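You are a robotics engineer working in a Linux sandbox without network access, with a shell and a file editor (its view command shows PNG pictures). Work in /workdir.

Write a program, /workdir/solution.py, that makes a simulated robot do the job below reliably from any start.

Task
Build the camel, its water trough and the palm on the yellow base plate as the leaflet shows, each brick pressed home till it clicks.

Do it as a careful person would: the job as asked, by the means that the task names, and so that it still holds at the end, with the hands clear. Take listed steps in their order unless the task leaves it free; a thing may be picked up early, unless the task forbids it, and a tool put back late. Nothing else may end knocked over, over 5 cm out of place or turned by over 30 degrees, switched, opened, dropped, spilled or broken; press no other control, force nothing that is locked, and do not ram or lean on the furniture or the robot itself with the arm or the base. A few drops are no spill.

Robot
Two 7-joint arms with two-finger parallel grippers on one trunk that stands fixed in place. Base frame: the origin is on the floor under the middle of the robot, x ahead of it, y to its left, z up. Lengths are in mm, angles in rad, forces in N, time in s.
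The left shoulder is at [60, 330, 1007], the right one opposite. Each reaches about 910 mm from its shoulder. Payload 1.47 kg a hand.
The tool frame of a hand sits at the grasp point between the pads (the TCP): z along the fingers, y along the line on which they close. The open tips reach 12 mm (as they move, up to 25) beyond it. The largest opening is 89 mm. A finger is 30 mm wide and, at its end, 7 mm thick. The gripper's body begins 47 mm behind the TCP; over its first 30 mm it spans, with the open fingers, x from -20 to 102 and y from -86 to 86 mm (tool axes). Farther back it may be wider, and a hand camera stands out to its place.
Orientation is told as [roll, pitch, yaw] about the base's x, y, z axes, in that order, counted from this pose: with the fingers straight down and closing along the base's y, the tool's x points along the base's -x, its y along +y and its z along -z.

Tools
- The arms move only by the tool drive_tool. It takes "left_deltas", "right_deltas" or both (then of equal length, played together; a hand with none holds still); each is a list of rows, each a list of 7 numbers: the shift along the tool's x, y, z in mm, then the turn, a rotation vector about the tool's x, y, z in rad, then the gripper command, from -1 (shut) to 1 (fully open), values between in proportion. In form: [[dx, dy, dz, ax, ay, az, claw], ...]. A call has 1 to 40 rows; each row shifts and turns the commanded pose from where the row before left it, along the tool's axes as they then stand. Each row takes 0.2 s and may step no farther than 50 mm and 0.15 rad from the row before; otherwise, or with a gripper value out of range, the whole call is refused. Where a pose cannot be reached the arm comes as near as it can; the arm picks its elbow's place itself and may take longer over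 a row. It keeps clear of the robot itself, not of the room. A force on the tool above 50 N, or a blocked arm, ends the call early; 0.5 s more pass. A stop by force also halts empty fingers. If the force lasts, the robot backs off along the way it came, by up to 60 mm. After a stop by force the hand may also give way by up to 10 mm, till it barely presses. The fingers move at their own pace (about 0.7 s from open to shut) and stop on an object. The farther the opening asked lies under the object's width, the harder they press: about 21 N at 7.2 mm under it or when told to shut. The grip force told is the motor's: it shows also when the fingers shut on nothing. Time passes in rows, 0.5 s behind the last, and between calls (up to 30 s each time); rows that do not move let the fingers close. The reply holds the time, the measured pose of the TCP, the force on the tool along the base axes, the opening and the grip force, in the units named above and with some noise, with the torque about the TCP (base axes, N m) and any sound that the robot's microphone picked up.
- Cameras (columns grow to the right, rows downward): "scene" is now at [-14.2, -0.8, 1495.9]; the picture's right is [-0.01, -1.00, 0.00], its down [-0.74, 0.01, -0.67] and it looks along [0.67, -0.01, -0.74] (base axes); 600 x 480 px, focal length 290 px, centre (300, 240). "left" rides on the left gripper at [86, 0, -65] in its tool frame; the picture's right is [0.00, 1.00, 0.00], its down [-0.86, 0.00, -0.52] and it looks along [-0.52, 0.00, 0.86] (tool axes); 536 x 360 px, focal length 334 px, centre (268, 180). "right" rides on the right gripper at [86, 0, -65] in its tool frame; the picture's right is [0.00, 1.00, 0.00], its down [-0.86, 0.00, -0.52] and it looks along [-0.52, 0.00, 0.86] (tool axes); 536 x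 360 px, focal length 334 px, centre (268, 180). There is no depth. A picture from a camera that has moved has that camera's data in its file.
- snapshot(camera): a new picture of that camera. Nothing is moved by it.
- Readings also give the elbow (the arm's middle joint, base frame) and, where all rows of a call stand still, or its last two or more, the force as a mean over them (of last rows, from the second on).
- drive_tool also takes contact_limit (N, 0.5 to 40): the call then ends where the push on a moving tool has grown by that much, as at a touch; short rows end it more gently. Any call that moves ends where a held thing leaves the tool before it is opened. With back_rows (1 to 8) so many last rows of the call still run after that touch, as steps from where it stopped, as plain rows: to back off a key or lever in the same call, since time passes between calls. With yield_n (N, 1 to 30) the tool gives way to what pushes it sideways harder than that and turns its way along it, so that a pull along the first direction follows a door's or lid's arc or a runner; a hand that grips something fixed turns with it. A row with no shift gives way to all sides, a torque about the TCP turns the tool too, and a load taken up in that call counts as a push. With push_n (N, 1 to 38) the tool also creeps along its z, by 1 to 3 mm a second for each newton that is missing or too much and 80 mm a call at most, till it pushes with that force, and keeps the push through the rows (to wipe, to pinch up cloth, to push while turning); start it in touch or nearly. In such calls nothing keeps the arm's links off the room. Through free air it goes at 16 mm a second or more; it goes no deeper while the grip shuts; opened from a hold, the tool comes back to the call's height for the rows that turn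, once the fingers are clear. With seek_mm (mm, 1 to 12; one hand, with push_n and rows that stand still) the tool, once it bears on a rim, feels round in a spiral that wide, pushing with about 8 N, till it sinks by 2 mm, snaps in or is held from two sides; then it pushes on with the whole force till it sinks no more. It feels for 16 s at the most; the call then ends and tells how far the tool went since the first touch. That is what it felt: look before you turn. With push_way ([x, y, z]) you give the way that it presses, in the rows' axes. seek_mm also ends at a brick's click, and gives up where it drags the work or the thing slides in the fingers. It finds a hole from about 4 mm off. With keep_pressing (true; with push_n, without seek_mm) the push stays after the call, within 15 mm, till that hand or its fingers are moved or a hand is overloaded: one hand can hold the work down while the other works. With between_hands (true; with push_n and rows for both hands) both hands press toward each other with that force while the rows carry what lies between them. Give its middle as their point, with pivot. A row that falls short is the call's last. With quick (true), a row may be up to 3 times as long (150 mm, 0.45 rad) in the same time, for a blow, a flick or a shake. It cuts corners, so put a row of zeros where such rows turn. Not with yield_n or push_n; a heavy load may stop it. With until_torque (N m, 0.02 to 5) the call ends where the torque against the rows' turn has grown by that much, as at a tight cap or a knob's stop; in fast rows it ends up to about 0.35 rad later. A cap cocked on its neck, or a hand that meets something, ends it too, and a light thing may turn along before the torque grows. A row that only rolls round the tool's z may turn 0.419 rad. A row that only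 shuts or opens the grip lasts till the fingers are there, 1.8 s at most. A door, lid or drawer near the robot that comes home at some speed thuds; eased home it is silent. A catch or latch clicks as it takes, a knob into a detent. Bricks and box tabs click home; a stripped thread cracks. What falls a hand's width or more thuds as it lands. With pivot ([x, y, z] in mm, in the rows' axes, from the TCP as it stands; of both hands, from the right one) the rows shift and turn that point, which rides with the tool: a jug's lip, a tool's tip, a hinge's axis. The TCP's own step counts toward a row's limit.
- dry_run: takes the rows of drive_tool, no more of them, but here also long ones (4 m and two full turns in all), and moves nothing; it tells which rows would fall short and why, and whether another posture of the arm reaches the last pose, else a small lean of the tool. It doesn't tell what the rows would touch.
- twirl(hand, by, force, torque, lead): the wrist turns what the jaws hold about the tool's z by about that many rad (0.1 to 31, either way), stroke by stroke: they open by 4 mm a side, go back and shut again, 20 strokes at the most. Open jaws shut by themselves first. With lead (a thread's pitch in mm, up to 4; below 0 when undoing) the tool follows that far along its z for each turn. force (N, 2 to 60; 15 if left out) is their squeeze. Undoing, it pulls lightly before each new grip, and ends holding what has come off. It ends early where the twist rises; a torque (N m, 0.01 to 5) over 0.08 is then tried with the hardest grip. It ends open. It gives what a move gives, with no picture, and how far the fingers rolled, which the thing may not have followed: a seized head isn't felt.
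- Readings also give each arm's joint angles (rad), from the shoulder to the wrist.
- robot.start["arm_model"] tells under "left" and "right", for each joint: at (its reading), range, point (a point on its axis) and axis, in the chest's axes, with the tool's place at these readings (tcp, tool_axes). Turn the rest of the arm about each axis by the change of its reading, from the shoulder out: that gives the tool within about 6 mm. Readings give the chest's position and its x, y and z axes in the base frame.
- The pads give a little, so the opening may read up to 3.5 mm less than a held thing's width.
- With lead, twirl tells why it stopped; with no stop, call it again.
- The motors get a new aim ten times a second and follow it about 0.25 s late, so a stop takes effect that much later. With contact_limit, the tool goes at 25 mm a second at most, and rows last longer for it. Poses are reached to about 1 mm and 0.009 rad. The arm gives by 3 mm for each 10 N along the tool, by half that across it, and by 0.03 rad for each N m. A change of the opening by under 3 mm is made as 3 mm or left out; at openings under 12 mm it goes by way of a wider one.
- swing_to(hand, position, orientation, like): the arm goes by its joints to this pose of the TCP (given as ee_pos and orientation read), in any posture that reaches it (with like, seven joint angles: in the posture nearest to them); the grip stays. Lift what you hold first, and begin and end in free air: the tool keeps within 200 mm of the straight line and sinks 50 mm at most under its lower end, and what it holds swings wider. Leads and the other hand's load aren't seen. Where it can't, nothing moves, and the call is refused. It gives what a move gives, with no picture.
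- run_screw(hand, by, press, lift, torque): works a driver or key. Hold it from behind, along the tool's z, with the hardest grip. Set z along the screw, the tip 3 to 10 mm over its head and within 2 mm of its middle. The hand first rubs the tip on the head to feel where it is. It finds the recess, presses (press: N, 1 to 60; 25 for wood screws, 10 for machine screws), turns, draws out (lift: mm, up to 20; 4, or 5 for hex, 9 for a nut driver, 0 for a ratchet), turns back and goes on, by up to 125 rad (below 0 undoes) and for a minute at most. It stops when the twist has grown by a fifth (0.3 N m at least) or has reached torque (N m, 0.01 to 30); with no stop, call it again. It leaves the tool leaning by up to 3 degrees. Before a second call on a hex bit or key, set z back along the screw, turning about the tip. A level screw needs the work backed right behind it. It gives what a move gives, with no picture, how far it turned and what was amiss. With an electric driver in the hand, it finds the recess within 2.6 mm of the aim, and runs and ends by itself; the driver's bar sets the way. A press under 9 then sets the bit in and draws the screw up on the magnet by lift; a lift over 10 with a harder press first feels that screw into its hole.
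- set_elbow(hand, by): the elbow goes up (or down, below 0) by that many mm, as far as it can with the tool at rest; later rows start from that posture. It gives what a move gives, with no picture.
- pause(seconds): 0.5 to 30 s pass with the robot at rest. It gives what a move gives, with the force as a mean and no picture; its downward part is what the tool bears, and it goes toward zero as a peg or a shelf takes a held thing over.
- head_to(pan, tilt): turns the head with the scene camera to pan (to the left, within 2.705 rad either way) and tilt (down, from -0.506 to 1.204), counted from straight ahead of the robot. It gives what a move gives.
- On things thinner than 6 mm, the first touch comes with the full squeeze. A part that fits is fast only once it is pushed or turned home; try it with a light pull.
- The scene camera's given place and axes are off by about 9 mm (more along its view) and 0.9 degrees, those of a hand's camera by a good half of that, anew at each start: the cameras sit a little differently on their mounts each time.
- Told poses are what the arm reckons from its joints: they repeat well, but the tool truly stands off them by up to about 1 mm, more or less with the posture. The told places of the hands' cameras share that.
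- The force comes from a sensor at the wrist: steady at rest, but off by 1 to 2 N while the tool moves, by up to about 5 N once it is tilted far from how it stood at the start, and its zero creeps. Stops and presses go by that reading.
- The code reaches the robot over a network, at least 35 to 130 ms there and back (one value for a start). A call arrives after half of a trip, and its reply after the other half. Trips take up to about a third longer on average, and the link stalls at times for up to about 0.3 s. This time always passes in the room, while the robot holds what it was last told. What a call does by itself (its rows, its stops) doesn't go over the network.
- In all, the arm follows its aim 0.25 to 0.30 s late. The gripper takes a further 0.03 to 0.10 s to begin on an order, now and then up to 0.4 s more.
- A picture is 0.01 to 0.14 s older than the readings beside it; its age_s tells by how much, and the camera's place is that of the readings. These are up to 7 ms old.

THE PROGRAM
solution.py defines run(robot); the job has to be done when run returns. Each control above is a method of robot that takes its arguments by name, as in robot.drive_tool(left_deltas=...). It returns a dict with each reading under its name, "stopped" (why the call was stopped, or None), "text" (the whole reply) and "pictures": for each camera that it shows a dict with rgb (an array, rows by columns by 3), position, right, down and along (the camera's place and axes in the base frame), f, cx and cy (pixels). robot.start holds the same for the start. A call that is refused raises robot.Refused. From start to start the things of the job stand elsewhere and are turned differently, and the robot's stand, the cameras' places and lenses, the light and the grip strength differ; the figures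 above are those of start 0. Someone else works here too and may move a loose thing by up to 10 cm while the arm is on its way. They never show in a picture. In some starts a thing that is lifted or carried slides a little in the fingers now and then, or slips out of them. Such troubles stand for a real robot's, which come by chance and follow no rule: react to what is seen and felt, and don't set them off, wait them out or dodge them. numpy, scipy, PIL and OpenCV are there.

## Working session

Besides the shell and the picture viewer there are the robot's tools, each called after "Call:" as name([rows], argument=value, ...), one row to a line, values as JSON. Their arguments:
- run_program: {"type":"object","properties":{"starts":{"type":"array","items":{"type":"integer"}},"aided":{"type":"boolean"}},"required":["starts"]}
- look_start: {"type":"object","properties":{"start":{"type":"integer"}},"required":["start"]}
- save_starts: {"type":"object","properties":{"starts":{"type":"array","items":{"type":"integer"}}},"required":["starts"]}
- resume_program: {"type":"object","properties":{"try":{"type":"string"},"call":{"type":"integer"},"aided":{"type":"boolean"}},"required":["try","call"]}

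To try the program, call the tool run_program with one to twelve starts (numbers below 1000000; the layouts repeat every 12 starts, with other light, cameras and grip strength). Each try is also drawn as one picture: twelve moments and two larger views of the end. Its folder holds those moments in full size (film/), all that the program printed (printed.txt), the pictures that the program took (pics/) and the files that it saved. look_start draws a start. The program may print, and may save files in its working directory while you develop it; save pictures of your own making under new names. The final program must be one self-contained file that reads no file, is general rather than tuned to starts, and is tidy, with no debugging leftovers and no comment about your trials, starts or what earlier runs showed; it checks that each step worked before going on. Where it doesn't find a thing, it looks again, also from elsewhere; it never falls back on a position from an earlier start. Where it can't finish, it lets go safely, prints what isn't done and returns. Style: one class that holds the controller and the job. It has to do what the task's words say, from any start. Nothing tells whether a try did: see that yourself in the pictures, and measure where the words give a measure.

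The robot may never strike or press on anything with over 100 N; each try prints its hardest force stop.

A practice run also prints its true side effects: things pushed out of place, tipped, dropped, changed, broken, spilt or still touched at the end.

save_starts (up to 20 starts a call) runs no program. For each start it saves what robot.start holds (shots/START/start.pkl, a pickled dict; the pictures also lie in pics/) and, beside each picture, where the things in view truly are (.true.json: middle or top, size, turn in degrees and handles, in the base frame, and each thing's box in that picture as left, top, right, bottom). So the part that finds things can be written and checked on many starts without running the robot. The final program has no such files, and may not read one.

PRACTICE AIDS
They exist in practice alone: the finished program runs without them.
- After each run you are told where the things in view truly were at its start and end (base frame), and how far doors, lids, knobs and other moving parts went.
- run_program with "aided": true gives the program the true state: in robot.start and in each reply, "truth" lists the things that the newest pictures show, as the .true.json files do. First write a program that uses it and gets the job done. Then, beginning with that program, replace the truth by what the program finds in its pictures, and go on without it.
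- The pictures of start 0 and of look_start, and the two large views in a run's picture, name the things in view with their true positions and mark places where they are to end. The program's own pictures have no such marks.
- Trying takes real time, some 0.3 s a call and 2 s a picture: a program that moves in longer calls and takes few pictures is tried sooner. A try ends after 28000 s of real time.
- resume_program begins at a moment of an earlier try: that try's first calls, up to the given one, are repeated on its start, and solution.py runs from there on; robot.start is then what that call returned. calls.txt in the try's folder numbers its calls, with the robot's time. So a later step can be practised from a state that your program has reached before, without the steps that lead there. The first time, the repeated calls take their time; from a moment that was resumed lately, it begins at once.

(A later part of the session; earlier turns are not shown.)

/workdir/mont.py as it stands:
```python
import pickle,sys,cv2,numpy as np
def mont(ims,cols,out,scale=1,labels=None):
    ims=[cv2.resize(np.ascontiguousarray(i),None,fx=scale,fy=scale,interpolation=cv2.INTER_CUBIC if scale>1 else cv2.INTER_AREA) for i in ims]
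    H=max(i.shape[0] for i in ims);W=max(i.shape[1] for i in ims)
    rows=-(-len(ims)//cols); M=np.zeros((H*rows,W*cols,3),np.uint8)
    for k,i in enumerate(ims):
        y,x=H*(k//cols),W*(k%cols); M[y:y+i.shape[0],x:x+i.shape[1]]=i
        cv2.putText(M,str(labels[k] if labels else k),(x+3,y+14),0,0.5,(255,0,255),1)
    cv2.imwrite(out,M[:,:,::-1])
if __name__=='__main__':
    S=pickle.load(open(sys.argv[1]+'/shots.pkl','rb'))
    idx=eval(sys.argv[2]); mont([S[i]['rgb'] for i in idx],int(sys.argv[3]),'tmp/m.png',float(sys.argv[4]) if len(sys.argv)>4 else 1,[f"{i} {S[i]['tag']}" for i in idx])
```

Call:
run_program(starts=[49,54,55,56,60,61,62,63,64,65,66,67])

```text
start 49: the program ran to its end; ended at 1038 s after 760 calls; force stops 0; side effects: none; picture: runs/027_start49/film.png
truly, at the start (base frame, mm): yellow base plate middle [729.0, 21.0, 745.0], turned -96.0 degrees; brown two-by-two brick middle [617.0, -134.0, 752.0], turned 58.0 degrees; brown two-by-two brick middle [782.0, -197.0, 752.0], turned -60.0 degrees; blue two-by-two brick middle [599.0, -214.0, 752.0], turned -72.0 degrees; orange two-by-two brick middle [727.0, 248.0, 752.0], turned -92.0 degrees; orange two-by-two brick middle [804.0, -287.0, 752.0], turned 79.0 degrees; orange two-by-eight brick middle [639.0, 312.0, 752.0], turned -93.0 degrees; orange two-by-two sloped brick middle [700.0, -156.0, 752.0], turned -95.0 degrees; red two-by-two brick middle [545.0, 345.0, 752.0], turned 99.0 degrees; orange two-by-two sloped brick middle [573.0, 232.0, 752.0], turned 103.0 degrees; orange two-by-two brick middle [643.0, -277.0, 752.0], turned -96.0 degrees; white two-by-two brick middle [639.0, -346.0, 752.0], turned -58.0 degrees; orange two-by-two brick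 middle [639.0, 463.0, 752.0], turned -71.0 degrees; orange two-by-three sloped brick middle [666.0, -460.0, 752.0], turned -77.0 degrees; brown two-by-two brick middle [777.0, 302.0, 752.0], turned 89.0 degrees; brown two-by-two brick middle [545.0, -361.0, 752.0], turned -89.0 degrees
truly, at the end (base frame, mm): yellow base plate middle [586.0, 32.0, 745.0], turned -89.0 degrees; blue two-by-two brick middle [586.0, -16.0, 758.0], turned -89.0 degrees; orange two-by-eight brick middle [586.0, 64.0, 796.0], turned -89.0 degrees; orange two-by-two sloped brick middle [586.0, 48.0, 816.0], turned -89.0 degrees; orange two-by-two sloped brick middle [585.0, 112.0, 816.0], turned 91.0 degrees; white two-by-two brick middle [586.0, 80.0, 835.0], turned -89.0 degrees; orange two-by-three sloped brick middle [586.0, 8.0, 854.0], turned -90.0 degrees; brown two-by-two brick middle [587.0, -64.0, 777.0], turned 91.0 degrees; brown two-by-two brick middle [587.0, -64.0, 758.0], turned -89.0 degrees; brown two-by-two brick middle [587.0, -64.0, 796.0], turned 91.0 degrees; green two-by-four brick middle [587.0, -64.0, 854.0], turned 91.0 degrees; green two-by-four brick middle [587.0, -64.0, 835.0], turned -179.0 degrees; green two-by-two brick middle [587.0, -64.0, 873.0], turned 91.0 degrees
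The camel, its trough and the palm are built.
built 20 calls 760 clock 1037.8 cpu 129

start 54: the program ran to its end; ended at 985 s after 706 calls; force stops 0; side effects: none; picture: runs/027_start54/film.png
truly, at the start (base frame, mm): yellow base plate middle [682.0, 25.0, 745.0], turned -121.0 degrees; brown two-by-two brick middle [766.0, -192.0, 752.0], turned 99.0 degrees; brown two-by-two brick middle [643.0, -336.0, 752.0], turned -90.0 degrees; blue two-by-two brick middle [639.0, -216.0, 752.0], turned -97.0 degrees; orange two-by-two brick middle [764.0, 198.0, 752.0], turned -92.0 degrees; orange two-by-two brick middle [701.0, -258.0, 752.0], turned 128.0 degrees; orange two-by-eight brick middle [643.0, 226.0, 752.0], turned -82.0 degrees; orange two-by-two sloped brick middle [622.0, -154.0, 752.0], turned -53.0 degrees; red two-by-two brick middle [697.0, 383.0, 752.0], turned 88.0 degrees; orange two-by-two sloped brick middle [635.0, 340.0, 752.0], turned 74.0 degrees; orange two-by-two brick middle [564.0, -211.0, 752.0], turned -77.0 degrees; white two-by-two brick middle [639.0, -397.0, 752.0], turned -78.0 degrees; orange two-by-two brick middle [643.0, 442.0, 752.0], turned -78.0 degrees; orange two-by-three sloped brick middle [554.0, -406.0, 752.0], turned -95.0 degrees; brown two-by-two brick middle [710.0, 296.0, 752.0], turned 103.0 degrees; brown two-by-two brick middle [579.0, -316.0, 752.0], turned -84.0 degrees
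truly, at the end (base frame, mm): yellow base plate middle [600.0, 16.0, 745.0], turned -91.0 degrees; blue two-by-two brick middle [600.0, -32.0, 758.0], turned -91.0 degrees; orange two-by-two brick middle [600.0, 0.0, 816.0], turned -90.0 degrees; orange two-by-two brick middle [600.0, 32.0, 777.0], turned 89.0 degrees; orange two-by-eight brick middle [600.0, 48.0, 797.0], turned -91.0 degrees; orange two-by-two sloped brick middle [600.0, 32.0, 816.0], turned -91.0 degrees; red two-by-two brick middle [600.0, 64.0, 816.0], turned 89.0 degrees; orange two-by-two sloped brick middle [601.0, 96.0, 816.0], turned 89.0 degrees; orange two-by-two brick middle [601.0, 96.0, 777.0], turned -91.0 degrees; white two-by-two brick middle [600.0, 64.0, 835.0], turned -91.0 degrees; orange two-by-two brick middle [600.0, 0.0, 835.0], turned -90.0 degrees; orange two-by-three sloped brick middle [600.0, -8.0, 854.0], turned -90.0 degrees; brown two-by-two brick middle [599.0, -80.0, 777.0], turned 90.0 degrees; brown two-by-two brick middle [601.0, 96.0, 758.0], turned -91.0 degrees; brown two-by-two brick middle [599.0, -80.0, 758.0], turned -90.0 degrees; brown two-by-two brick middle [599.0, -80.0, 796.0], turned 89.0 degrees
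The camel, its trough and the palm are built.
built 20 calls 706 clock 984.5 cpu 123

start 55: the program ran to its end; ended at 1198 s after 822 calls; force stops 0; side effects: none; picture: runs/027_start55/film.png
truly, at the start (base frame, mm): yellow base plate middle [712.0, 13.0, 745.0], turned -88.0 degrees; brown two-by-two brick middle [589.0, -147.0, 752.0], turned 102.0 degrees; brown two-by-two brick middle [764.0, -337.0, 752.0], turned -86.0 degrees; blue two-by-two brick middle [601.0, -92.0, 752.0], turned -99.0 degrees; orange two-by-two brick middle [694.0, 190.0, 752.0], turned -65.0 degrees; orange two-by-two brick middle [712.0, -141.0, 752.0], turned 101.0 degrees; orange two-by-eight brick middle [641.0, 308.0, 752.0], turned -86.0 degrees; orange two-by-two sloped brick middle [649.0, -181.0, 752.0], turned -100.0 degrees; red two-by-two brick middle [558.0, 328.0, 752.0], turned 89.0 degrees; orange two-by-two sloped brick middle [564.0, 245.0, 752.0], turned 56.0 degrees; orange two-by-two brick middle [642.0, -244.0, 752.0], turned -64.0 degrees; white two-by-two brick middle [630.0, -418.0, 752.0], turned -96.0 degrees; orange two-by-two brick middle [690.0, 441.0, 752.0], turned -100.0 degrees; orange two-by-three sloped brick middle [567.0, -394.0, 752.0], turned -95.0 degrees; brown two-by-two brick middle [772.0, 279.0, 752.0], turned 111.0 degrees; brown two-by-two brick middle [629.0, -331.0, 752.0], turned -51.0 degrees
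truly, at the end (base frame, mm): yellow base plate middle [595.0, 18.0, 745.0], turned -91.0 degrees; brown two-by-two brick middle [596.0, 98.0, 758.0], turned 89.0 degrees; brown two-by-two brick middle [593.0, -78.0, 777.0], turned -91.0 degrees; blue two-by-two brick middle [594.0, -30.0, 758.0], turned -91.0 degrees; orange two-by-two brick middle [594.0, 2.0, 816.0], turned -91.0 degrees; orange two-by-two brick middle [596.0, 98.0, 777.0], turned 89.0 degrees; orange two-by-eight brick middle [595.0, 50.0, 797.0], turned -91.0 degrees; orange two-by-two sloped brick middle [595.0, 34.0, 816.0], turned -91.0 degrees; red two-by-two brick middle [596.0, 66.0, 816.0], turned 89.0 degrees; orange two-by-two sloped brick middle [596.0, 98.0, 816.0], turned 89.0 degrees; orange two-by-two brick middle [595.0, 34.0, 777.0], turned -91.0 degrees; white two-by-two brick middle [596.0, 66.0, 835.0], turned -91.0 degrees; orange two-by-two brick middle [594.0, 2.0, 835.0], turned -91.0 degrees; orange two-by-three sloped brick middle [594.0, -6.0, 854.0], turned -91.0 degrees; brown two-by-two brick middle [593.0, -78.0, 758.0], turned -91.0 degrees; brown two-by-two brick middle [595.0, 34.0, 758.0], turned -91.0 degrees
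Looking again, because the orange 2x3 sloped brick has slipped out of the right hand.
The camel, its trough and the palm are built.
built 20 calls 822 clock 1197.7 cpu 165

start 56: the program ran to its end; ended at 1100 s after 785 calls; force stops 0; side effects: none; picture: runs/027_start56/film.png
truly, at the start (base frame, mm): yellow base plate middle [689.0, 1.0, 745.0], turned -97.0 degrees; brown two-by-two brick middle [559.0, -128.0, 752.0], turned 68.0 degrees; brown two-by-two brick middle [705.0, -320.0, 752.0], turned -117.0 degrees; blue two-by-two brick middle [561.0, -202.0, 752.0], turned -71.0 degrees; orange two-by-two brick middle [783.0, 135.0, 752.0], turned -72.0 degrees; orange two-by-two brick middle [764.0, -200.0, 752.0], turned 95.0 degrees; orange two-by-eight brick middle [638.0, 255.0, 752.0], turned -92.0 degrees; orange two-by-two sloped brick middle [830.0, -192.0, 752.0], turned -92.0 degrees; red two-by-two brick middle [569.0, 336.0, 752.0], turned 64.0 degrees; orange two-by-two sloped brick middle [570.0, 217.0, 752.0], turned 83.0 degrees; orange two-by-two brick middle [654.0, -221.0, 752.0], turned -113.0 degrees; white two-by-two brick middle [615.0, -394.0, 752.0], turned -92.0 degrees; orange two-by-two brick middle [665.0, 452.0, 752.0], turned -78.0 degrees; orange two-by-three sloped brick middle [549.0, -441.0, 752.0], turned -83.0 degrees; brown two-by-two brick middle [738.0, 250.0, 752.0], turned 57.0 degrees; brown two-by-two brick middle [597.0, -342.0, 752.0], turned -76.0 degrees
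truly, at the end (base frame, mm): yellow base plate middle [601.0, 30.0, 745.0], turned -90.0 degrees; brown two-by-two brick middle [600.0, 110.0, 758.0], turned 90.0 degrees; brown two-by-two brick middle [601.0, -65.0, 758.0], turned -90.0 degrees; blue two-by-two brick middle [601.0, -18.0, 758.0], turned -90.0 degrees; orange two-by-two brick middle [600.0, 14.0, 835.0], turned 0.0 degrees; orange two-by-two brick middle [600.0, 46.0, 777.0], turned 90.0 degrees; orange two-by-eight brick middle [600.0, 62.0, 797.0], turned -90.0 degrees; orange two-by-two sloped brick middle [600.0, 46.0, 816.0], turned -90.0 degrees; red two-by-two brick middle [600.0, 79.0, 816.0], turned 90.0 degrees; orange two-by-two sloped brick middle [600.0, 110.0, 816.0], turned 90.0 degrees; orange two-by-two brick middle [600.0, 110.0, 777.0], turned -90.0 degrees; white two-by-two brick middle [600.0, 79.0, 835.0], turned -90.0 degrees; orange two-by-two brick middle [600.0, 14.0, 816.0], turned -90.0 degrees; orange two-by-three sloped brick middle [600.0, 6.0, 854.0], turned -90.0 degrees; brown two-by-two brick middle [601.0, -65.0, 777.0], turned 90.0 degrees; brown two-by-two brick middle [601.0, -65.0, 797.0], turned 0.0 degrees
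The camel, its trough and the palm are built.
built 20 calls 785 clock 1100.4 cpu 138

start 60: the program ran to its end; ended at 1098 s after 800 calls; force stops 0; side effects: none; picture: runs/027_start60/film.png
truly, at the start (base frame, mm): yellow base plate middle [703.0, -20.0, 745.0], turned -113.0 degrees; brown two-by-two brick middle [598.0, -106.0, 752.0], turned 91.0 degrees; brown two-by-two brick middle [632.0, -339.0, 752.0], turned -82.0 degrees; blue two-by-two brick middle [586.0, -197.0, 752.0], turned -76.0 degrees; orange two-by-two brick middle [758.0, 145.0, 752.0], turned -107.0 degrees; orange two-by-two brick middle [660.0, -197.0, 752.0], turned 97.0 degrees; orange two-by-eight brick middle [648.0, 274.0, 752.0], turned -97.0 degrees; orange two-by-two sloped brick middle [800.0, -174.0, 752.0], turned -70.0 degrees; red two-by-two brick middle [579.0, 357.0, 752.0], turned 107.0 degrees; orange two-by-two sloped brick middle [557.0, 294.0, 752.0], turned 94.0 degrees; orange two-by-two brick middle [690.0, -311.0, 752.0], turned -87.0 degrees; white two-by-two brick middle [637.0, -399.0, 752.0], turned -102.0 degrees; orange two-by-two brick middle [681.0, 467.0, 752.0], turned -113.0 degrees; orange two-by-three sloped brick middle [645.0, -463.0, 752.0], turned -108.0 degrees; brown two-by-two brick middle [724.0, 312.0, 752.0], turned 78.0 degrees; brown two-by-two brick middle [546.0, -322.0, 752.0], turned -83.0 degrees
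truly, at the end (base frame, mm): yellow base plate middle [595.0, 16.0, 745.0], turned -89.0 degrees; brown two-by-two brick middle [596.0, -80.0, 758.0], turned -89.0 degrees; blue two-by-two brick middle [595.0, -32.0, 758.0], turned -89.0 degrees; orange two-by-two brick middle [595.0, 0.0, 835.0], turned -89.0 degrees; orange two-by-two brick middle [593.0, 96.0, 777.0], turned 91.0 degrees; orange two-by-eight brick middle [594.0, 48.0, 797.0], turned -89.0 degrees; orange two-by-two sloped brick middle [594.0, 32.0, 816.0], turned -89.0 degrees; red two-by-two brick middle [594.0, 64.0, 816.0], turned 91.0 degrees; orange two-by-two sloped brick middle [593.0, 96.0, 816.0], turned 91.0 degrees; orange two-by-two brick middle [594.0, 32.0, 777.0], turned -89.0 degrees; white two-by-two brick middle [594.0, 64.0, 835.0], turned -89.0 degrees; orange two-by-two brick middle [595.0, 0.0, 816.0], turned -89.0 degrees; orange two-by-three sloped brick middle [595.0, -8.0, 854.0], turned -89.0 degrees; brown two-by-two brick middle [596.0, -80.0, 797.0], turned 91.0 degrees; brown two-by-two brick middle [594.0, 32.0, 758.0], turned -89.0 degrees; brown two-by-two brick middle [596.0, -80.0, 777.0], turned 1.0 degrees
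Looking again, because the brown 2x2 brick has slipped out of the left hand.
The camel, its trough and the palm are built.
built 20 calls 800 clock 1098.0 cpu 147

start 61: the program ran to its end; ended at 1090 s after 779 calls; force stops 0; side effects: none; picture: runs/027_start61/film.png
truly, at the start (base frame, mm): yellow base plate middle [729.0, 21.0, 745.0], turned -96.0 degrees; brown two-by-two brick middle [617.0, -134.0, 752.0], turned 58.0 degrees; brown two-by-two brick middle [782.0, -197.0, 752.0], turned -60.0 degrees; blue two-by-two brick middle [599.0, -214.0, 752.0], turned -72.0 degrees; orange two-by-two brick middle [727.0, 248.0, 752.0], turned -92.0 degrees; orange two-by-two brick middle [804.0, -287.0, 752.0], turned 79.0 degrees; orange two-by-eight brick middle [639.0, 312.0, 752.0], turned -93.0 degrees; orange two-by-two sloped brick middle [700.0, -156.0, 752.0], turned -95.0 degrees; red two-by-two brick middle [545.0, 345.0, 752.0], turned 99.0 degrees; orange two-by-two sloped brick middle [573.0, 232.0, 752.0], turned 103.0 degrees; orange two-by-two brick middle [643.0, -277.0, 752.0], turned -96.0 degrees; white two-by-two brick middle [639.0, -346.0, 752.0], turned -58.0 degrees; orange two-by-two brick middle [639.0, 463.0, 752.0], turned -71.0 degrees; orange two-by-three sloped brick middle [666.0, -460.0, 752.0], turned -77.0 degrees; brown two-by-two brick middle [777.0, 302.0, 752.0], turned 89.0 degrees; brown two-by-two brick middle [545.0, -361.0, 752.0], turned -89.0 degrees
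truly, at the end (base frame, mm): yellow base plate middle [592.0, 33.0, 745.0], turned -90.0 degrees; brown two-by-two brick middle [591.0, -63.0, 796.0], turned -90.0 degrees; blue two-by-two brick middle [592.0, -15.0, 758.0], turned -90.0 degrees; orange two-by-two brick middle [592.0, 49.0, 777.0], turned -90.0 degrees; orange two-by-two brick middle [592.0, 17.0, 835.0], turned 90.0 degrees; orange two-by-eight brick middle [592.0, 65.0, 797.0], turned -90.0 degrees; orange two-by-two sloped brick middle [592.0, 49.0, 816.0], turned -90.0 degrees; red two-by-two brick middle [592.0, 81.0, 816.0], turned 90.0 degrees; orange two-by-two sloped brick middle [592.0, 113.0, 816.0], turned 90.0 degrees; orange two-by-two brick middle [592.0, 113.0, 777.0], turned -90.0 degrees; white two-by-two brick middle [592.0, 81.0, 835.0], turned -90.0 degrees; orange two-by-two brick middle [592.0, 17.0, 816.0], turned -90.0 degrees; orange two-by-three sloped brick middle [592.0, 8.0, 854.0], turned -90.0 degrees; brown two-by-two brick middle [591.0, -63.0, 816.0], turned 90.0 degrees; brown two-by-two brick middle [592.0, -63.0, 758.0], turned -90.0 degrees; brown two-by-two brick middle [592.0, -63.0, 777.0], turned 90.0 degrees
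Looking again, because the brown 2x2 brick has slipped out of the left hand.
The camel, its trough and the palm are built.
built 20 calls 779 clock 1089.5 cpu 139

start 62: the program ran to its end; ended at 978 s after 736 calls; force stops 0; side effects: none; picture: runs/027_start62/film.png
truly, at the start (base frame, mm): yellow base plate middle [717.0, -10.0, 745.0], turned -122.0 degrees; brown two-by-two brick middle [651.0, -199.0, 752.0], turned 73.0 degrees; brown two-by-two brick middle [716.0, -377.0, 752.0], turned -67.0 degrees; blue two-by-two brick middle [570.0, -95.0, 752.0], turned -126.0 degrees; orange two-by-two brick middle [718.0, 232.0, 752.0], turned -76.0 degrees; orange two-by-two brick middle [736.0, -288.0, 752.0], turned 82.0 degrees; orange two-by-eight brick middle [773.0, 227.0, 752.0], turned -88.0 degrees; orange two-by-two sloped brick middle [732.0, -217.0, 752.0], turned -73.0 degrees; red two-by-two brick middle [590.0, 353.0, 752.0], turned 94.0 degrees; orange two-by-two sloped brick middle [658.0, 229.0, 752.0], turned 95.0 degrees; orange two-by-two brick middle [551.0, -208.0, 752.0], turned -70.0 degrees; white two-by-two brick middle [667.0, -307.0, 752.0], turned -90.0 degrees; orange two-by-two brick middle [643.0, 360.0, 752.0], turned -105.0 degrees; orange two-by-three sloped brick middle [572.0, -452.0, 752.0], turned -104.0 degrees; brown two-by-two brick middle [666.0, 289.0, 752.0], turned 86.0 degrees; brown two-by-two brick middle [588.0, -365.0, 752.0], turned -104.0 degrees
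truly, at the end (base frame, mm): yellow base plate middle [597.0, 15.0, 745.0], turned -93.0 degrees; brown two-by-two brick middle [601.0, 95.0, 758.0], turned 87.0 degrees; brown two-by-two brick middle [593.0, -81.0, 777.0], turned -93.0 degrees; blue two-by-two brick middle [595.0, -33.0, 758.0], turned -93.0 degrees; orange two-by-two brick middle [596.0, -1.0, 816.0], turned -93.0 degrees; orange two-by-two brick middle [598.0, 31.0, 777.0], turned 87.0 degrees; orange two-by-eight brick middle [599.0, 47.0, 797.0], turned -93.0 degrees; orange two-by-two sloped brick middle [598.0, 31.0, 816.0], turned -93.0 degrees; red two-by-two brick middle [599.0, 63.0, 816.0], turned -3.0 degrees; orange two-by-two sloped brick middle [601.0, 95.0, 816.0], turned 87.0 degrees; orange two-by-two brick middle [601.0, 95.0, 777.0], turned -93.0 degrees; white two-by-two brick middle [599.0, 63.0, 835.0], turned -93.0 degrees; orange two-by-two brick middle [596.0, -1.0, 835.0], turned -93.0 degrees; orange two-by-three sloped brick middle [596.0, -9.0, 854.0], turned -93.0 degrees; brown two-by-two brick middle [593.0, -81.0, 796.0], turned 87.0 degrees; brown two-by-two brick middle [593.0, -81.0, 758.0], turned -93.0 degrees
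The camel, its trough and the palm are built.
built 20 calls 736 clock 978.5 cpu 133

start 63: the program ran to its end; ended at 1096 s after 792 calls; force stops 0; side effects: none; picture: runs/027_start63/film.png
truly, at the start (base frame, mm): yellow base plate middle [678.0, -28.0, 745.0], turned -100.0 degrees; brown two-by-two brick middle [655.0, -213.0, 752.0], turned 96.0 degrees; brown two-by-two brick middle [639.0, -329.0, 752.0], turned -82.0 degrees; blue two-by-two brick middle [551.0, -176.0, 752.0], turned -88.0 degrees; orange two-by-two brick middle [764.0, 157.0, 752.0], turned -65.0 degrees; orange two-by-two brick middle [722.0, -275.0, 752.0], turned 83.0 degrees; orange two-by-eight brick middle [777.0, 316.0, 752.0], turned -79.0 degrees; orange two-by-two sloped brick middle [781.0, -230.0, 752.0], turned -124.0 degrees; red two-by-two brick middle [701.0, 413.0, 752.0], turned 125.0 degrees; orange two-by-two sloped brick middle [566.0, 285.0, 752.0], turned 101.0 degrees; orange two-by-two brick middle [635.0, -273.0, 752.0], turned -76.0 degrees; white two-by-two brick middle [646.0, -414.0, 752.0], turned -119.0 degrees; orange two-by-two brick middle [647.0, 363.0, 752.0], turned -93.0 degrees; orange two-by-three sloped brick middle [587.0, -410.0, 752.0], turned -97.0 degrees; brown two-by-two brick middle [673.0, 266.0, 752.0], turned 54.0 degrees; brown two-by-two brick middle [555.0, -350.0, 752.0], turned -73.0 degrees
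truly, at the end (base frame, mm): yellow base plate middle [589.0, 8.0, 745.0], turned -88.0 degrees; brown two-by-two brick middle [592.0, -88.0, 758.0], turned 92.0 degrees; brown two-by-two brick middle [592.0, -88.0, 777.0], turned -88.0 degrees; blue two-by-two brick middle [591.0, -40.0, 758.0], turned -88.0 degrees; orange two-by-eight brick middle [588.0, 40.0, 797.0], turned -88.0 degrees; orange two-by-two sloped brick middle [589.0, 24.0, 816.0], turned -88.0 degrees; red two-by-two brick middle [588.0, 56.0, 816.0], turned 92.0 degrees; orange two-by-two sloped brick middle [587.0, 88.0, 816.0], turned 92.0 degrees; orange two-by-two brick middle [590.0, -8.0, 816.0], turned -178.0 degrees; white two-by-two brick middle [588.0, 56.0, 835.0], turned -88.0 degrees; orange two-by-two brick middle [587.0, 88.0, 777.0], turned -88.0 degrees; orange two-by-three sloped brick middle [590.0, -16.0, 854.0], turned -88.0 degrees; brown two-by-two brick middle [592.0, -88.0, 796.0], turned -88.0 degrees; green two-by-four brick middle [592.0, -88.0, 854.0], turned 92.0 degrees; green two-by-four brick middle [592.0, -88.0, 835.0], turned 2.0 degrees; green two-by-two brick middle [592.0, -88.0, 873.0], turned 92.0 degrees
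The camel, its trough and the palm are built.
built 20 calls 792 clock 1095.6 cpu 143

start 64: the program ran to its end; ended at 1066 s after 774 calls; force stops 0; side effects: none; picture: runs/027_start64/film.png
truly, at the start (base frame, mm): yellow base plate middle [717.0, -37.0, 745.0], turned -102.0 degrees; brown two-by-two brick middle [584.0, -99.0, 752.0], turned 63.0 degrees; brown two-by-two brick middle [636.0, -316.0, 752.0], turned -92.0 degrees; blue two-by-two brick middle [642.0, -190.0, 752.0], turned -107.0 degrees; orange two-by-two brick middle [708.0, 238.0, 752.0], turned -103.0 degrees; orange two-by-two brick middle [791.0, -266.0, 752.0], turned 63.0 degrees; orange two-by-eight brick middle [640.0, 232.0, 752.0], turned -93.0 degrees; orange two-by-two sloped brick middle [835.0, -85.0, 752.0], turned -116.0 degrees; red two-by-two brick middle [588.0, 337.0, 752.0], turned 90.0 degrees; orange two-by-two sloped brick middle [589.0, 265.0, 752.0], turned 95.0 degrees; orange two-by-two brick middle [677.0, -256.0, 752.0], turned -91.0 degrees; white two-by-two brick middle [609.0, -401.0, 752.0], turned -74.0 degrees; orange two-by-two brick middle [657.0, 387.0, 752.0], turned -103.0 degrees; orange two-by-three sloped brick middle [544.0, -413.0, 752.0], turned -88.0 degrees; brown two-by-two brick middle [784.0, 256.0, 752.0], turned 119.0 degrees; brown two-by-two brick middle [584.0, -336.0, 752.0], turned -76.0 degrees
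truly, at the end (base frame, mm): yellow base plate middle [590.0, 4.0, 745.0], turned -89.0 degrees; brown two-by-two brick middle [589.0, 20.0, 758.0], turned 91.0 degrees; brown two-by-two brick middle [591.0, -92.0, 758.0], turned -179.0 degrees; blue two-by-two brick middle [590.0, -44.0, 758.0], turned -89.0 degrees; orange two-by-two brick middle [589.0, 20.0, 777.0], turned -89.0 degrees; orange two-by-two brick middle [590.0, -12.0, 835.0], turned 91.0 degrees; orange two-by-eight brick middle [589.0, 36.0, 797.0], turned 91.0 degrees; orange two-by-two sloped brick middle [589.0, 20.0, 816.0], turned -89.0 degrees; red two-by-two brick middle [589.0, 52.0, 816.0], turned 91.0 degrees; orange two-by-two sloped brick middle [589.0, 84.0, 816.0], turned 91.0 degrees; orange two-by-two brick middle [589.0, 84.0, 777.0], turned -89.0 degrees; white two-by-two brick middle [589.0, 52.0, 835.0], turned -89.0 degrees; orange two-by-two brick middle [590.0, -12.0, 816.0], turned -89.0 degrees; orange two-by-three sloped brick middle [590.0, -20.0, 854.0], turned -89.0 degrees; brown two-by-two brick middle [590.0, -92.0, 816.0], turned 91.0 degrees; brown two-by-two brick middle [590.0, -92.0, 777.0], turned -89.0 degrees
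The camel, its trough and the palm are built.
built 20 calls 774 clock 1065.7 cpu 143

start 65: the program ran to its end; ended at 1114 s after 797 calls; force stops 0; side effects: none; picture: runs/027_start65/film.png
truly, at the start (base frame, mm): yellow base plate middle [684.0, 22.0, 745.0], turned -55.0 degrees; brown two-by-two brick middle [717.0, -146.0, 752.0], turned 80.0 degrees; brown two-by-two brick middle [641.0, -211.0, 752.0], turned -69.0 degrees; blue two-by-two brick middle [577.0, -125.0, 752.0], turned -93.0 degrees; orange two-by-two brick middle [719.0, 259.0, 752.0], turned -79.0 degrees; orange two-by-two brick middle [742.0, -272.0, 752.0], turned 97.0 degrees; orange two-by-eight brick middle [653.0, 233.0, 752.0], turned -96.0 degrees; orange two-by-two sloped brick middle [697.0, -216.0, 752.0], turned -83.0 degrees; red two-by-two brick middle [601.0, 340.0, 752.0], turned 83.0 degrees; orange two-by-two sloped brick middle [596.0, 271.0, 752.0], turned 77.0 degrees; orange two-by-two brick middle [651.0, -279.0, 752.0], turned -101.0 degrees; white two-by-two brick middle [702.0, -436.0, 752.0], turned -107.0 degrees; orange two-by-two brick middle [647.0, 444.0, 752.0], turned -101.0 degrees; orange two-by-three sloped brick middle [584.0, -399.0, 752.0], turned -69.0 degrees; brown two-by-two brick middle [783.0, 222.0, 752.0], turned 71.0 degrees; brown two-by-two brick middle [641.0, -334.0, 752.0], turned -71.0 degrees
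truly, at the end (base frame, mm): yellow base plate middle [604.0, 34.0, 745.0], turned -89.0 degrees; brown two-by-two brick middle [603.0, 114.0, 758.0], turned 90.0 degrees; brown two-by-two brick middle [604.0, 50.0, 758.0], turned -179.0 degrees; blue two-by-two brick middle [604.0, -14.0, 758.0], turned -90.0 degrees; orange two-by-two brick middle [604.0, 18.0, 816.0], turned -89.0 degrees; orange two-by-two brick middle [604.0, 50.0, 777.0], turned 90.0 degrees; orange two-by-eight brick middle [603.0, 66.0, 797.0], turned -90.0 degrees; orange two-by-two sloped brick middle [604.0, 50.0, 816.0], turned -90.0 degrees; red two-by-two brick middle [603.0, 82.0, 816.0], turned 90.0 degrees; orange two-by-two sloped brick middle [603.0, 114.0, 816.0], turned 90.0 degrees; orange two-by-two brick middle [603.0, 114.0, 777.0], turned -90.0 degrees; white two-by-two brick middle [603.0, 82.0, 835.0], turned -90.0 degrees; orange two-by-two brick middle [604.0, 18.0, 835.0], turned -89.0 degrees; orange two-by-three sloped brick middle [604.0, 10.0, 854.0], turned -89.0 degrees; brown two-by-two brick middle [605.0, -62.0, 797.0], turned -90.0 degrees; brown two-by-two brick middle [605.0, -62.0, 758.0], turned -89.0 degrees
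Looking again, because the orange 2x2 brick has slipped out of the left hand.
Looking again, because the brown 2x2 brick has slipped out of the right hand.
The camel, its trough and the palm are built.
built 20 calls 797 clock 1113.8 cpu 145

start 66: the program ran to its end; ended at 1031 s after 726 calls; force stops 0; side effects: none; picture: runs/027_start66/film.png
truly, at the start (base frame, mm): yellow base plate middle [682.0, 25.0, 745.0], turned -121.0 degrees; brown two-by-two brick middle [766.0, -192.0, 752.0], turned 99.0 degrees; brown two-by-two brick middle [643.0, -336.0, 752.0], turned -90.0 degrees; blue two-by-two brick middle [639.0, -216.0, 752.0], turned -97.0 degrees; orange two-by-two brick middle [764.0, 198.0, 752.0], turned -92.0 degrees; orange two-by-two brick middle [701.0, -258.0, 752.0], turned 128.0 degrees; orange two-by-eight brick middle [643.0, 226.0, 752.0], turned -82.0 degrees; orange two-by-two sloped brick middle [622.0, -154.0, 752.0], turned -53.0 degrees; red two-by-two brick middle [697.0, 383.0, 752.0], turned 88.0 degrees; orange two-by-two sloped brick middle [635.0, 340.0, 752.0], turned 74.0 degrees; orange two-by-two brick middle [564.0, -211.0, 752.0], turned -77.0 degrees; white two-by-two brick middle [639.0, -397.0, 752.0], turned -78.0 degrees; orange two-by-two brick middle [643.0, 442.0, 752.0], turned -78.0 degrees; orange two-by-three sloped brick middle [554.0, -406.0, 752.0], turned -95.0 degrees; brown two-by-two brick middle [710.0, 296.0, 752.0], turned 103.0 degrees; brown two-by-two brick middle [579.0, -316.0, 752.0], turned -84.0 degrees
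truly, at the end (base frame, mm): yellow base plate middle [594.0, 18.0, 745.0], turned -90.0 degrees; brown two-by-two brick middle [594.0, 34.0, 758.0], turned -89.0 degrees; blue two-by-two brick middle [595.0, -30.0, 758.0], turned -90.0 degrees; orange two-by-two brick middle [595.0, 2.0, 816.0], turned -89.0 degrees; orange two-by-two brick middle [594.0, 34.0, 777.0], turned 91.0 degrees; orange two-by-eight brick middle [594.0, 50.0, 797.0], turned -89.0 degrees; orange two-by-two sloped brick middle [595.0, 34.0, 816.0], turned -89.0 degrees; red two-by-two brick middle [594.0, 66.0, 816.0], turned 91.0 degrees; orange two-by-two sloped brick middle [594.0, 98.0, 816.0], turned 91.0 degrees; orange two-by-two brick middle [594.0, 98.0, 777.0], turned -89.0 degrees; white two-by-two brick middle [594.0, 66.0, 835.0], turned -89.0 degrees; orange two-by-two brick middle [595.0, 2.0, 835.0], turned -89.0 degrees; orange two-by-three sloped brick middle [595.0, -6.0, 854.0], turned -89.0 degrees; brown two-by-two brick middle [595.0, -78.0, 777.0], turned 91.0 degrees; brown two-by-two brick middle [594.0, 98.0, 758.0], turned -90.0 degrees; brown two-by-two brick middle [595.0, -78.0, 758.0], turned -89.0 degrees
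Looking again, because the orange 2x2 brick has slipped out of the left hand.
The camel, its trough and the palm are built.
built 20 calls 726 clock 1030.7 cpu 140

start 67: the program ran to its end; ended at 1121 s after 820 calls; force stops 0; side effects: none; picture: runs/027_start67/film.png
truly, at the start (base frame, mm): yellow base plate middle [712.0, 13.0, 745.0], turned -88.0 degrees; brown two-by-two brick middle [589.0, -147.0, 752.0], turned 102.0 degrees; brown two-by-two brick middle [764.0, -337.0, 752.0], turned -86.0 degrees; blue two-by-two brick middle [601.0, -92.0, 752.0], turned -99.0 degrees; orange two-by-two brick middle [694.0, 190.0, 752.0], turned -65.0 degrees; orange two-by-two brick middle [712.0, -141.0, 752.0], turned 101.0 degrees; orange two-by-eight brick middle [641.0, 308.0, 752.0], turned -86.0 degrees; orange two-by-two sloped brick middle [649.0, -181.0, 752.0], turned -100.0 degrees; red two-by-two brick middle [558.0, 328.0, 752.0], turned 89.0 degrees; orange two-by-two sloped brick middle [564.0, 245.0, 752.0], turned 56.0 degrees; orange two-by-two brick middle [642.0, -244.0, 752.0], turned -64.0 degrees; white two-by-two brick middle [630.0, -418.0, 752.0], turned -96.0 degrees; orange two-by-two brick middle [690.0, 441.0, 752.0], turned -100.0 degrees; orange two-by-three sloped brick middle [567.0, -394.0, 752.0], turned -95.0 degrees; brown two-by-two brick middle [772.0, 279.0, 752.0], turned 111.0 degrees; brown two-by-two brick middle [629.0, -331.0, 752.0], turned -51.0 degrees
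truly, at the end (base frame, mm): yellow base plate middle [585.0, 13.0, 745.0], turned -92.0 degrees; brown two-by-two brick middle [582.0, -83.0, 777.0], turned -92.0 degrees; blue two-by-two brick middle [583.0, -35.0, 758.0], turned -92.0 degrees; orange two-by-two brick middle [585.0, -4.0, 816.0], turned -92.0 degrees; orange two-by-eight brick middle [586.0, 44.0, 797.0], turned -92.0 degrees; orange two-by-two sloped brick middle [586.0, 28.0, 816.0], turned -92.0 degrees; orange two-by-two sloped brick middle [588.0, 92.0, 816.0], turned 88.0 degrees; white two-by-two brick middle [587.0, 60.0, 835.0], turned -92.0 degrees; orange two-by-two brick middle [585.0, -3.0, 835.0], turned -92.0 degrees; orange two-by-three sloped brick middle [584.0, -11.0, 854.0], turned -92.0 degrees; brown two-by-two brick middle [582.0, -83.0, 758.0], turned -92.0 degrees; brown two-by-two brick middle [582.0, -83.0, 796.0], turned 88.0 degrees; green two-by-four brick middle [582.0, -84.0, 854.0], turned 88.0 degrees; green two-by-four brick middle [582.0, -84.0, 835.0], turned -2.0 degrees; green two-by-two brick middle [582.0, -84.0, 873.0], turned 88.0 degrees
The camel, its trough and the palm are built.
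built 20 calls 820 clock 1120.6 cpu 158
```

```bash
cd /workdir && python fin.py 027 && python sm.py 027 | cut -c1-220 | head -60; cat fin.py
```

```text
start49 t 1022.9 step 20  | 0: swing find@28 | 1: S bring | 2: miss(2.5,0.1) aboveT | 6: miss(0.8,3.4) aboveT | 10: miss(0.1,4.6) | 12: S | 17: S | 19: swing | 20: find@756
start54 t 973.5 step 20  | 0: swing find@28 | 1: bring | 6: miss(0.1,3.7) aboveT | 17: S | 19: S | 20: find@702
start55 t 1186.7 step 20  | 0: swing find@28 | 1: find@68 SURVEY@71 S bring | 6: miss(0.9,3.2) aboveT | 8: miss(0.0,4.2) | 13: LOSE@504 find@506 strayT S find@533 SURVEY@536 SURVEY@546 | 18: S | 19: S | 20: find@818
start56 t 1089.5 step 20  | 0: swing find@28 | 1: sh PICKF@71 S bring | 2: POP@156 | 6: miss(0.9,3.1) aboveT | 9: S | 10: miss(0.0,4.6) | 12: S | 18: S | 19: S | 20: find@781
start60 t 1086.8 step 20  | 0: swing find@28 | 1: S bring | 2: miss(0.1,3.5) | 6: miss(0.5,3.2) aboveT | 9: S | 12: S | 14: miss(0.0,4.8) | 16: LOSE@628 find@630 seekT | 19: S | 20: find@796
start61 t 1078.2 step 20  | 0: swing find@28 | 1: S bring | 6: miss(0.7,3.5) aboveT | 8: miss(0.1,4.6) miss(0.0,4.0) | 12: S | 16: S | 17: sh swing pd LOSE@653 find@655 seekT | 20: find@775
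start62 t 967.4 step 20  | 0: swing find@28 | 1: S bring | 6: PICKF@248 S miss(0.2,3.3) aboveT | 19: S | 20: miss(0.0,4.7) find@732
start63 t 1095.6 step 20  | 0: swing swing find@29 | 1: bring S | 2: miss(-0.1,4.0) HANG@153 aboveT | 6: miss(0.6,3.0) aboveT | 8: miss(0.0,3.6) | 9: S | 12: S | 19: S | 20: miss(0.2,4.8) find@787 swing
start64 t 1054.5 step 20  | 0: swing find@28 | 1: find@68 SURVEY@71 SURVEY@81 S bring | 3: PICKF@180 | 6: miss(0.7,3.2) aboveT | 9: S | 12: S miss(0.2,4.1) | 17: S | 20: find@770
start65 t 1102.7 step 20  | 0: swing find@28 | 1: bring | 6: miss(0.8,3.2) aboveT | 8: miss(0.0,4.5) | 12: LOSE@440 find@442 seekT | 16: LOSE@574 find@576 seekT | 17: S | 18: S | 19: S | 20: miss(0.1,4.5) find@793
start66 t 1020.3 step 20  | 0: find@27 | 1: bring | 6: miss(0.9,3.0) aboveT | 12: LOSE@419 find@421 seekT | 17: S | 19: S | 20: find@722
start67 t 1109.5 step 20  | 0: swing find@28 | 1: find@68 SURVEY@71 S bring | 6: miss(0.3,3.3) aboveT | 9: miss(2.9,0.4) aboveT | 18: S | 19: S | 20: miss(0.1,4.3) miss(0.4,3.5) miss(0.2,4.8) miss(0.1,3.6) find@816
"last hand picture of each try of a run, cropped on the yellow plate"
import sys,glob,cv2,numpy as np
from mont import mont
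ims=[];lab=[]
for d in sorted(glob.glob(f'runs/{sys.argv[1]}_start*'),key=lambda f:int(f.split('start')[1])):
    f=max(glob.glob(d+'/pics/*t.png'),key=lambda f:int(f.split('/')[-1].split('_')[0]))
    im=cv2.imread(f)[:,:,::-1]; ims.append(cv2.resize(im[80:290,130:410],None,fx=1.85,fy=1.85,interpolation=cv2.INTER_CUBIC)); lab.append(d[9:])
mont(ims,3,'tmp/m.png',1,lab)
```

View /workdir/tmp/m.png

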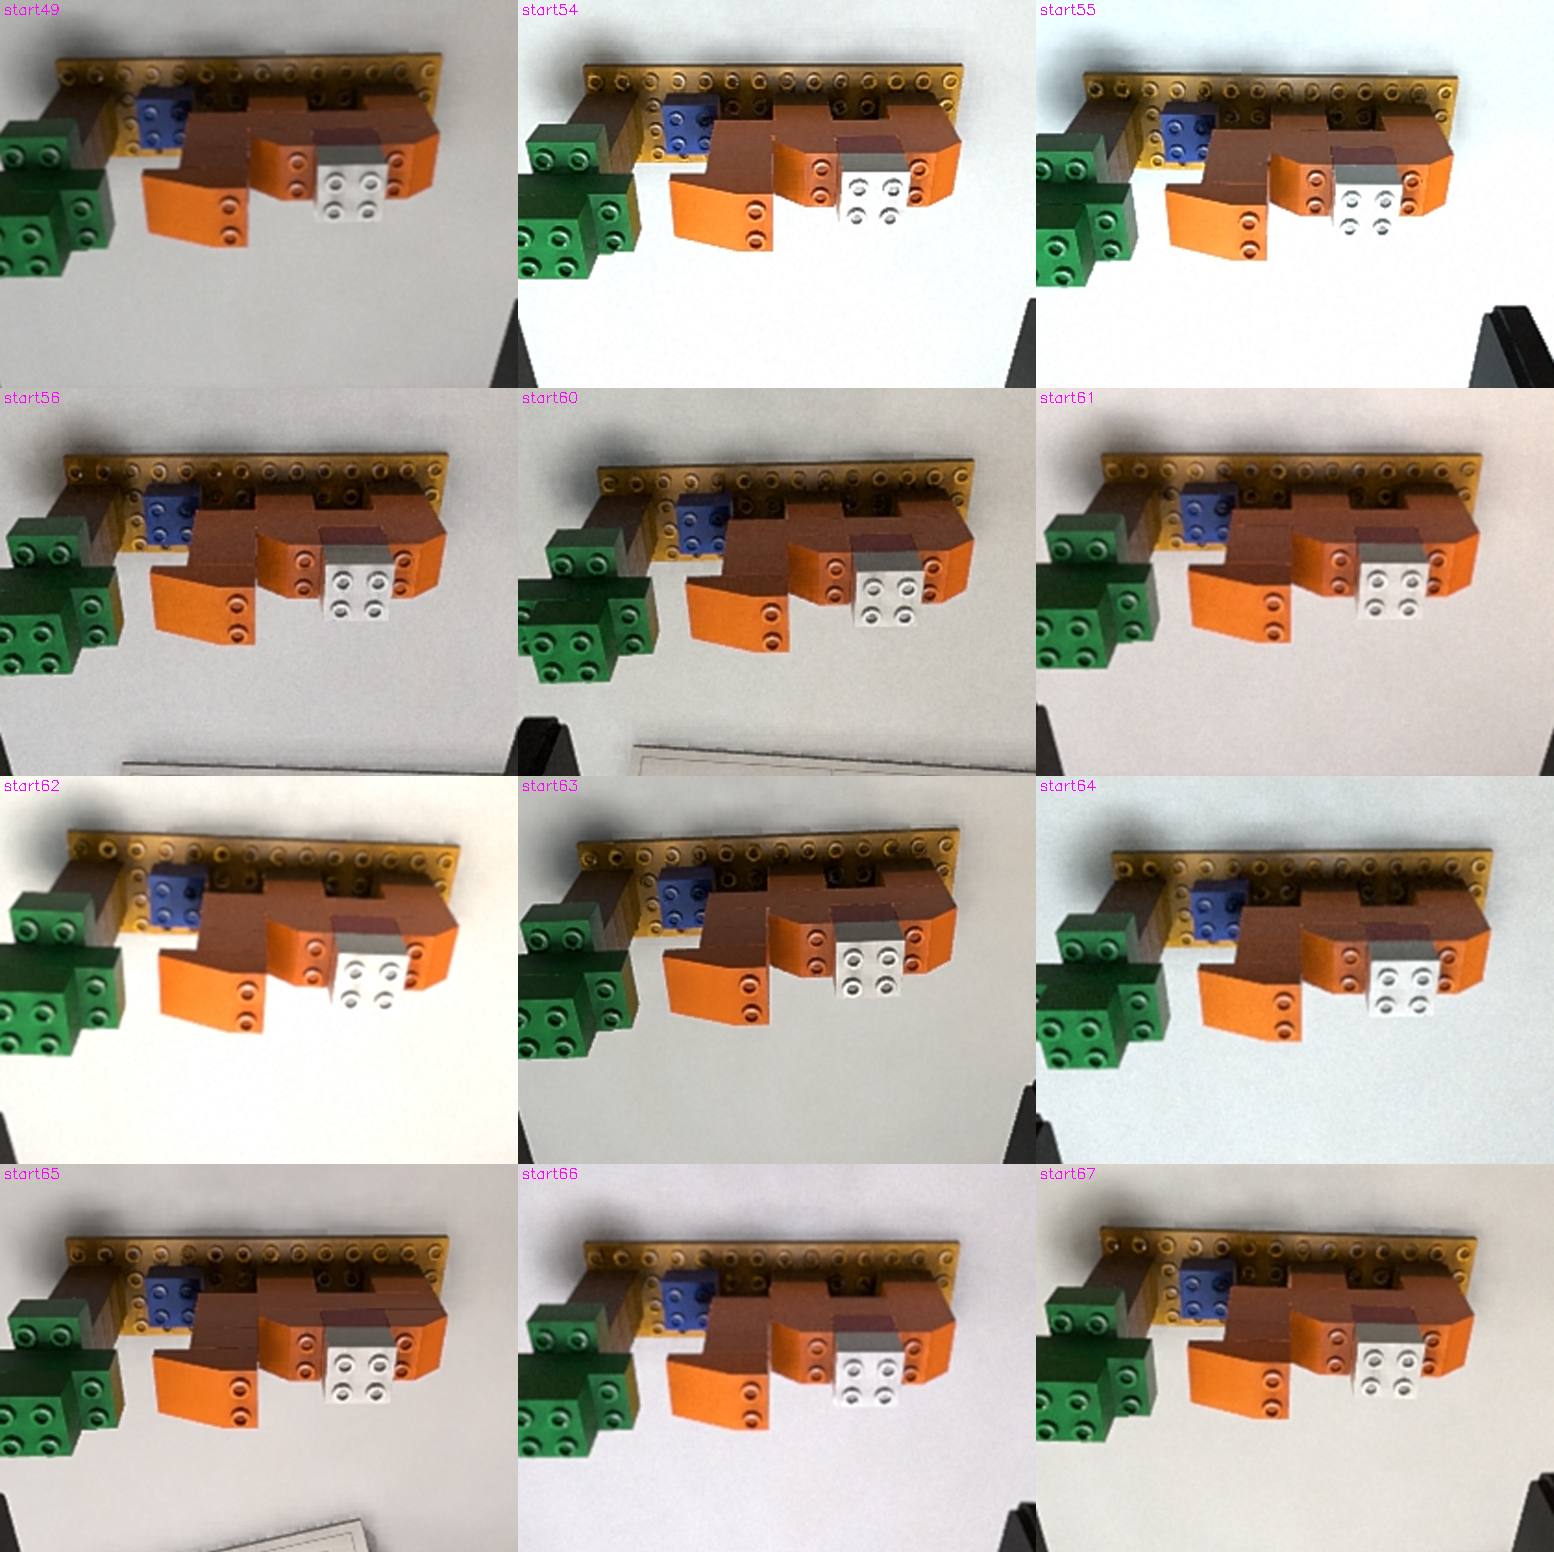

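```bash
cd /workdir && awk '$1>=138 && $1<=175' runs/027_start56/log.txt | cut -c1-230; awk '$1>=60 && $1<=75' runs/027_start64/log.txt | cut -c1-260
```

```text
 138  239.7 < pick True
 138  239.7 > line_up right way(right <brown 2x2 [597.82 -342.34 740.26 0.0 0.0 14.41]> grip[0.0 0.0 33.0 180.0 0.0 -90.0] cost 1)
 141  243.6  LOOK right [601.0 42.0 815.6 179.77 0.06 -90.62] J [ 0.23  0.89  0.56  1.29 -0.48  1.1   2.43] [ 302. -243. 1157.]
 141  243.6  hold True [-0.61 -1.04 33.7 ] change [-0.84 -1.03 0.66 0.01 0.46 -0.08] q 0.65
 141  243.6  model True [600.16 28.17 740.31 -0.02 -0.0 -90.55] q 0.79
 144  246.9  LOOK right [599.8 40.6 798.8 179.83 0.52 -90.5] J [ 0.23  0.9   0.56  1.32 -0.48  1.05  2.43] [ 305. -245. 1154.]
 144  246.9  hold True [-1.11 -1.05 33.67] change [-0.44 0.01 -0.03 0.02 -0.1 -0.04] q 0.65
 144  246.9  model True [600.21 28.44 740.46 -0.02 -0.03 -90.54] q 0.77
 144  246.9 < line_up True
 144  246.9 > press right [599.35 43.59 780.1 179.94 0.33 -90.66]
 145  248.3  . r 1 REL[0.81 -0.95 -11.7 -0.11 -0.19 -0.04] F [-0.4, 0.4, -0.2] M [-0.09, -0.06, -0.01] w 31.7 g 27.8   
 146  249.2  . r 1 REL[-0.96 -0.33 -8.39 -0.23 -0.19 -0.15] F [-0.2, 0.2, 0.0] M [-0.04, -0.03, 0.01] w 31.7 g 28.3   
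 147  250.1  . r 1 REL[0.45 0.15 -7.6 -0.11 -0.19 -0.15] F [-0.1, 0.3, 0.0] M [-0.05, -0.01, -0.01] w 31.7 g 27.8   
 148  251.0  . r 1 REL[0.35 0.15 -6.6 -0.11 -0.19 -0.15] F [-0.2, 0.3, -0.3] M [-0.06, -0.03, 0.0] w 31.7 g 27.9   
 149  251.9  . r 1 REL[0.37 0.15 -4.2 -0.11 -0.19 -0.15] F [-0.3, 0.5, -0.1] M [-0.09, -0.04, 0.0] w 31.7 g 27.9   
 150  252.8  . r 1 REL[0.27 0.05 -3.8 -0.11 -0.24 -0.15] F [-0.3, 0.2, 0.5] M [-0.04, 0.0, 0.01] w 31.7 g 27.7   
 151  253.7  . r 1 REL[0.27 0.05 -3.8 -0.23 -0.24 -0.15] F [-0.6, -0.3, 2.1] M [-0.03, 0.03, 0.01] w 31.7 g 27.7   
 152  254.6  . r 1 REL[-0.24 -0.24 -3.8 -0.11 -0.01 -0.15] F [-1.0, -0.6, 7.4] M [0.02, 0.06, 0.01] w 31.7 g 27.4   
 153  255.5  . r 1 REL[-0.14 -0.15 -3.8 -0.05 -0.19 -0.15] F [-0.5, -0.4, 6.8] M [0.01, 0.04, 0.01] w 31.7 g 27.8   
 154  256.4  . r 1 REL[-0.12 0.15 -1.4 0.18 -0.07 -0.04] F [-0.8, 0.3, 10.3] M [-0.08, -0.03, -0.03] w 31.7 g 27.7   
 155  257.2  . r 1 REL[0.09 0.05 0.1 0.35 -0.07 -0.04] F [0.2, -0.1, 12.1] M [-0.07, 0.0, -0.01] w 31.7 g 28.3   
 156  258.1  . r 1 REL[0.09 0.15 0.1 0.35 -0.07 -0.04] F [0.9, 0.7, 16.0] M [-0.18, 0.11, -0.02] w 31.7 g 27.8 click, pop  
 157  259.0  . r 1 REL[-0.01 -0.05 0.2 0.06 0.04 -0.04] F [0.4, -0.3, 17.7] M [-0.16, 0.05, 0.01] w 31.7 g 28.0 click  
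 158  259.9  . r 1 REL[0.19 -0.05 0.0 -0.45 0.16 -0.04] F [-0.6, 0.1, 1.2] M [-0.1, -0.06, -0.01] w 31.7 g 28.2   
 158  259.9 < press True sunk 4.0 level -0.2
 158  259.9 > let_go right
 160  262.7 < let_go <brown 2x2 [600.16 44.6 746.42 -0.19 0.48 -0.5]>
 160  262.7 > standing_proud right <brown 2x2 [600.16 44.6 746.42 -0.19 0.48 -0.5]> [-16.0 0.0 6.4 0.0 0.0 90.0]
 162  263.8  LOOK right [600.7 43.6 825.7 179.48 0.17 -90.62] J [ 0.25  0.87  0.54  1.27 -0.45  1.12  2.41] [ 299. -241. 1161.]
 162  263.8  model True [600.8 28.0 740.3 -0.0 0.03 -90.44] q 0.69
 162  263.8 < standing_proud -0.20
 162  263.8 == ADVANCE step 3 blue 2x2 brick cpu 32
 162  263.8 > pick right <blue 2x2 [562.68 -202.91 740.26 0.0 0.0 18.65]> [0.0 0.0 33.0 180.0 0.0 -90.0] [0.0 -0.0 33.0 180.0 0.0 -90.0]
 165  267.9  LOOK right [563.2 -203.3 818.8 180.0 0.0 -71.31] J [-0.39  0.46  0.69  2.02 -0.4   0.8   1.77] [ 226. -363. 1252.]
 170  275.8 < pick True
 170  275.8 > line_up right way(right <blue 2x2 [562.29 -202.92 740.26 0.0 0.0 18.68]> grip[0.0 0.0 33.0 180.0 0.0 -90.0] cost 1)
 173  279.0  LOOK right [600.8 -22.3 815.6 179.89 0.0 -90.5] J [ 0.09  0.76  0.57  1.51 -0.46  1.    2.36] [ 291. -281. 1188.]
 173  279.0  hold True [-1.36 -1.14 33.53] change [-1.27 -1.1 0.1 0.07 0.19 -0.09] q 0.72
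 173  279.0  model True [600.75 28.43 740.35 0.02 -0.01 -90.46] q 0.76
  62  132.0  LOOK left [676.0 193.9 1014.1 179.77 0.0 89.99] J [ 0.51  0.62 -0.48  1.1   0.28  1.48  1.65] [ 254.  249. 1218.]
  62  132.0  table 14 new ['<orange 2x2 [708.88 238.48 740.56 0.0 0.0 76.93]>'] gone [] 1.7s
  65  136.6  LOOK left [674.4 343.3 1011.9 179.77 0.0 89.99] J [ 0.33  0.55 -0.52  1.23  0.27  1.42  1.4 ] [ 250.  293. 1233.]
  65  136.6  table 19 new ['<green 2x4 [738.78 382.71 740.56 0.0 0.0 104.43]>', '<red 2x2 [587.72 337.31 740.56 0.0 0.0 -0.43]>', '<orange 2x2 sloped [589.01 265.64 740.56 0.0 0.0 93.99]>', '<brown 2x2 [784.17 256.78 740.56 0.0 0.0 29.33]>', '<orange 2x2 [656.
  68  142.8  LOOK left [673.2 493.5 1012.4 179.77 0.0 89.99] J [ 0.05  0.65 -0.53  1.07  0.31  1.49  1.16] [ 275.  346. 1213.]
  68  142.8  table 20 new ['<white 2x2 [694.92 451.29 740.56 0.0 0.0 4.72]>'] gone [] 3.7s
  68  142.8 < survey (<view> <view> <view>)
  68  142.8 == ADVANCE step 1 brown 2x2 brick cpu 24
  68  142.8 > hunt <brown 2x2 [-80.0 0.0 6.4 0.0 0.0 0.0]>
  68  142.8  > find_model left
  71  154.6   LOOK left [572.2 -36.5 992.4 -179.89 14.95 179.89] J [ 0.49  0.38  0.22  1.54 -0.28  1.04 -2.33] [ 193.  246. 1260.]
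  71  154.6   > spot_model <view>
  71  154.6   < spot_model True
  71  154.6  < find_model <view>
  71  154.6  > survey right (-90 0 45 -45 90)
  75  162.6   LOOK right [678.3 -204.1 1012.1 179.89 0.17 -89.99] J [-0.09  0.63  0.48  1.09 -0.28  1.48  1.91] [ 272. -325. 1216.]
```

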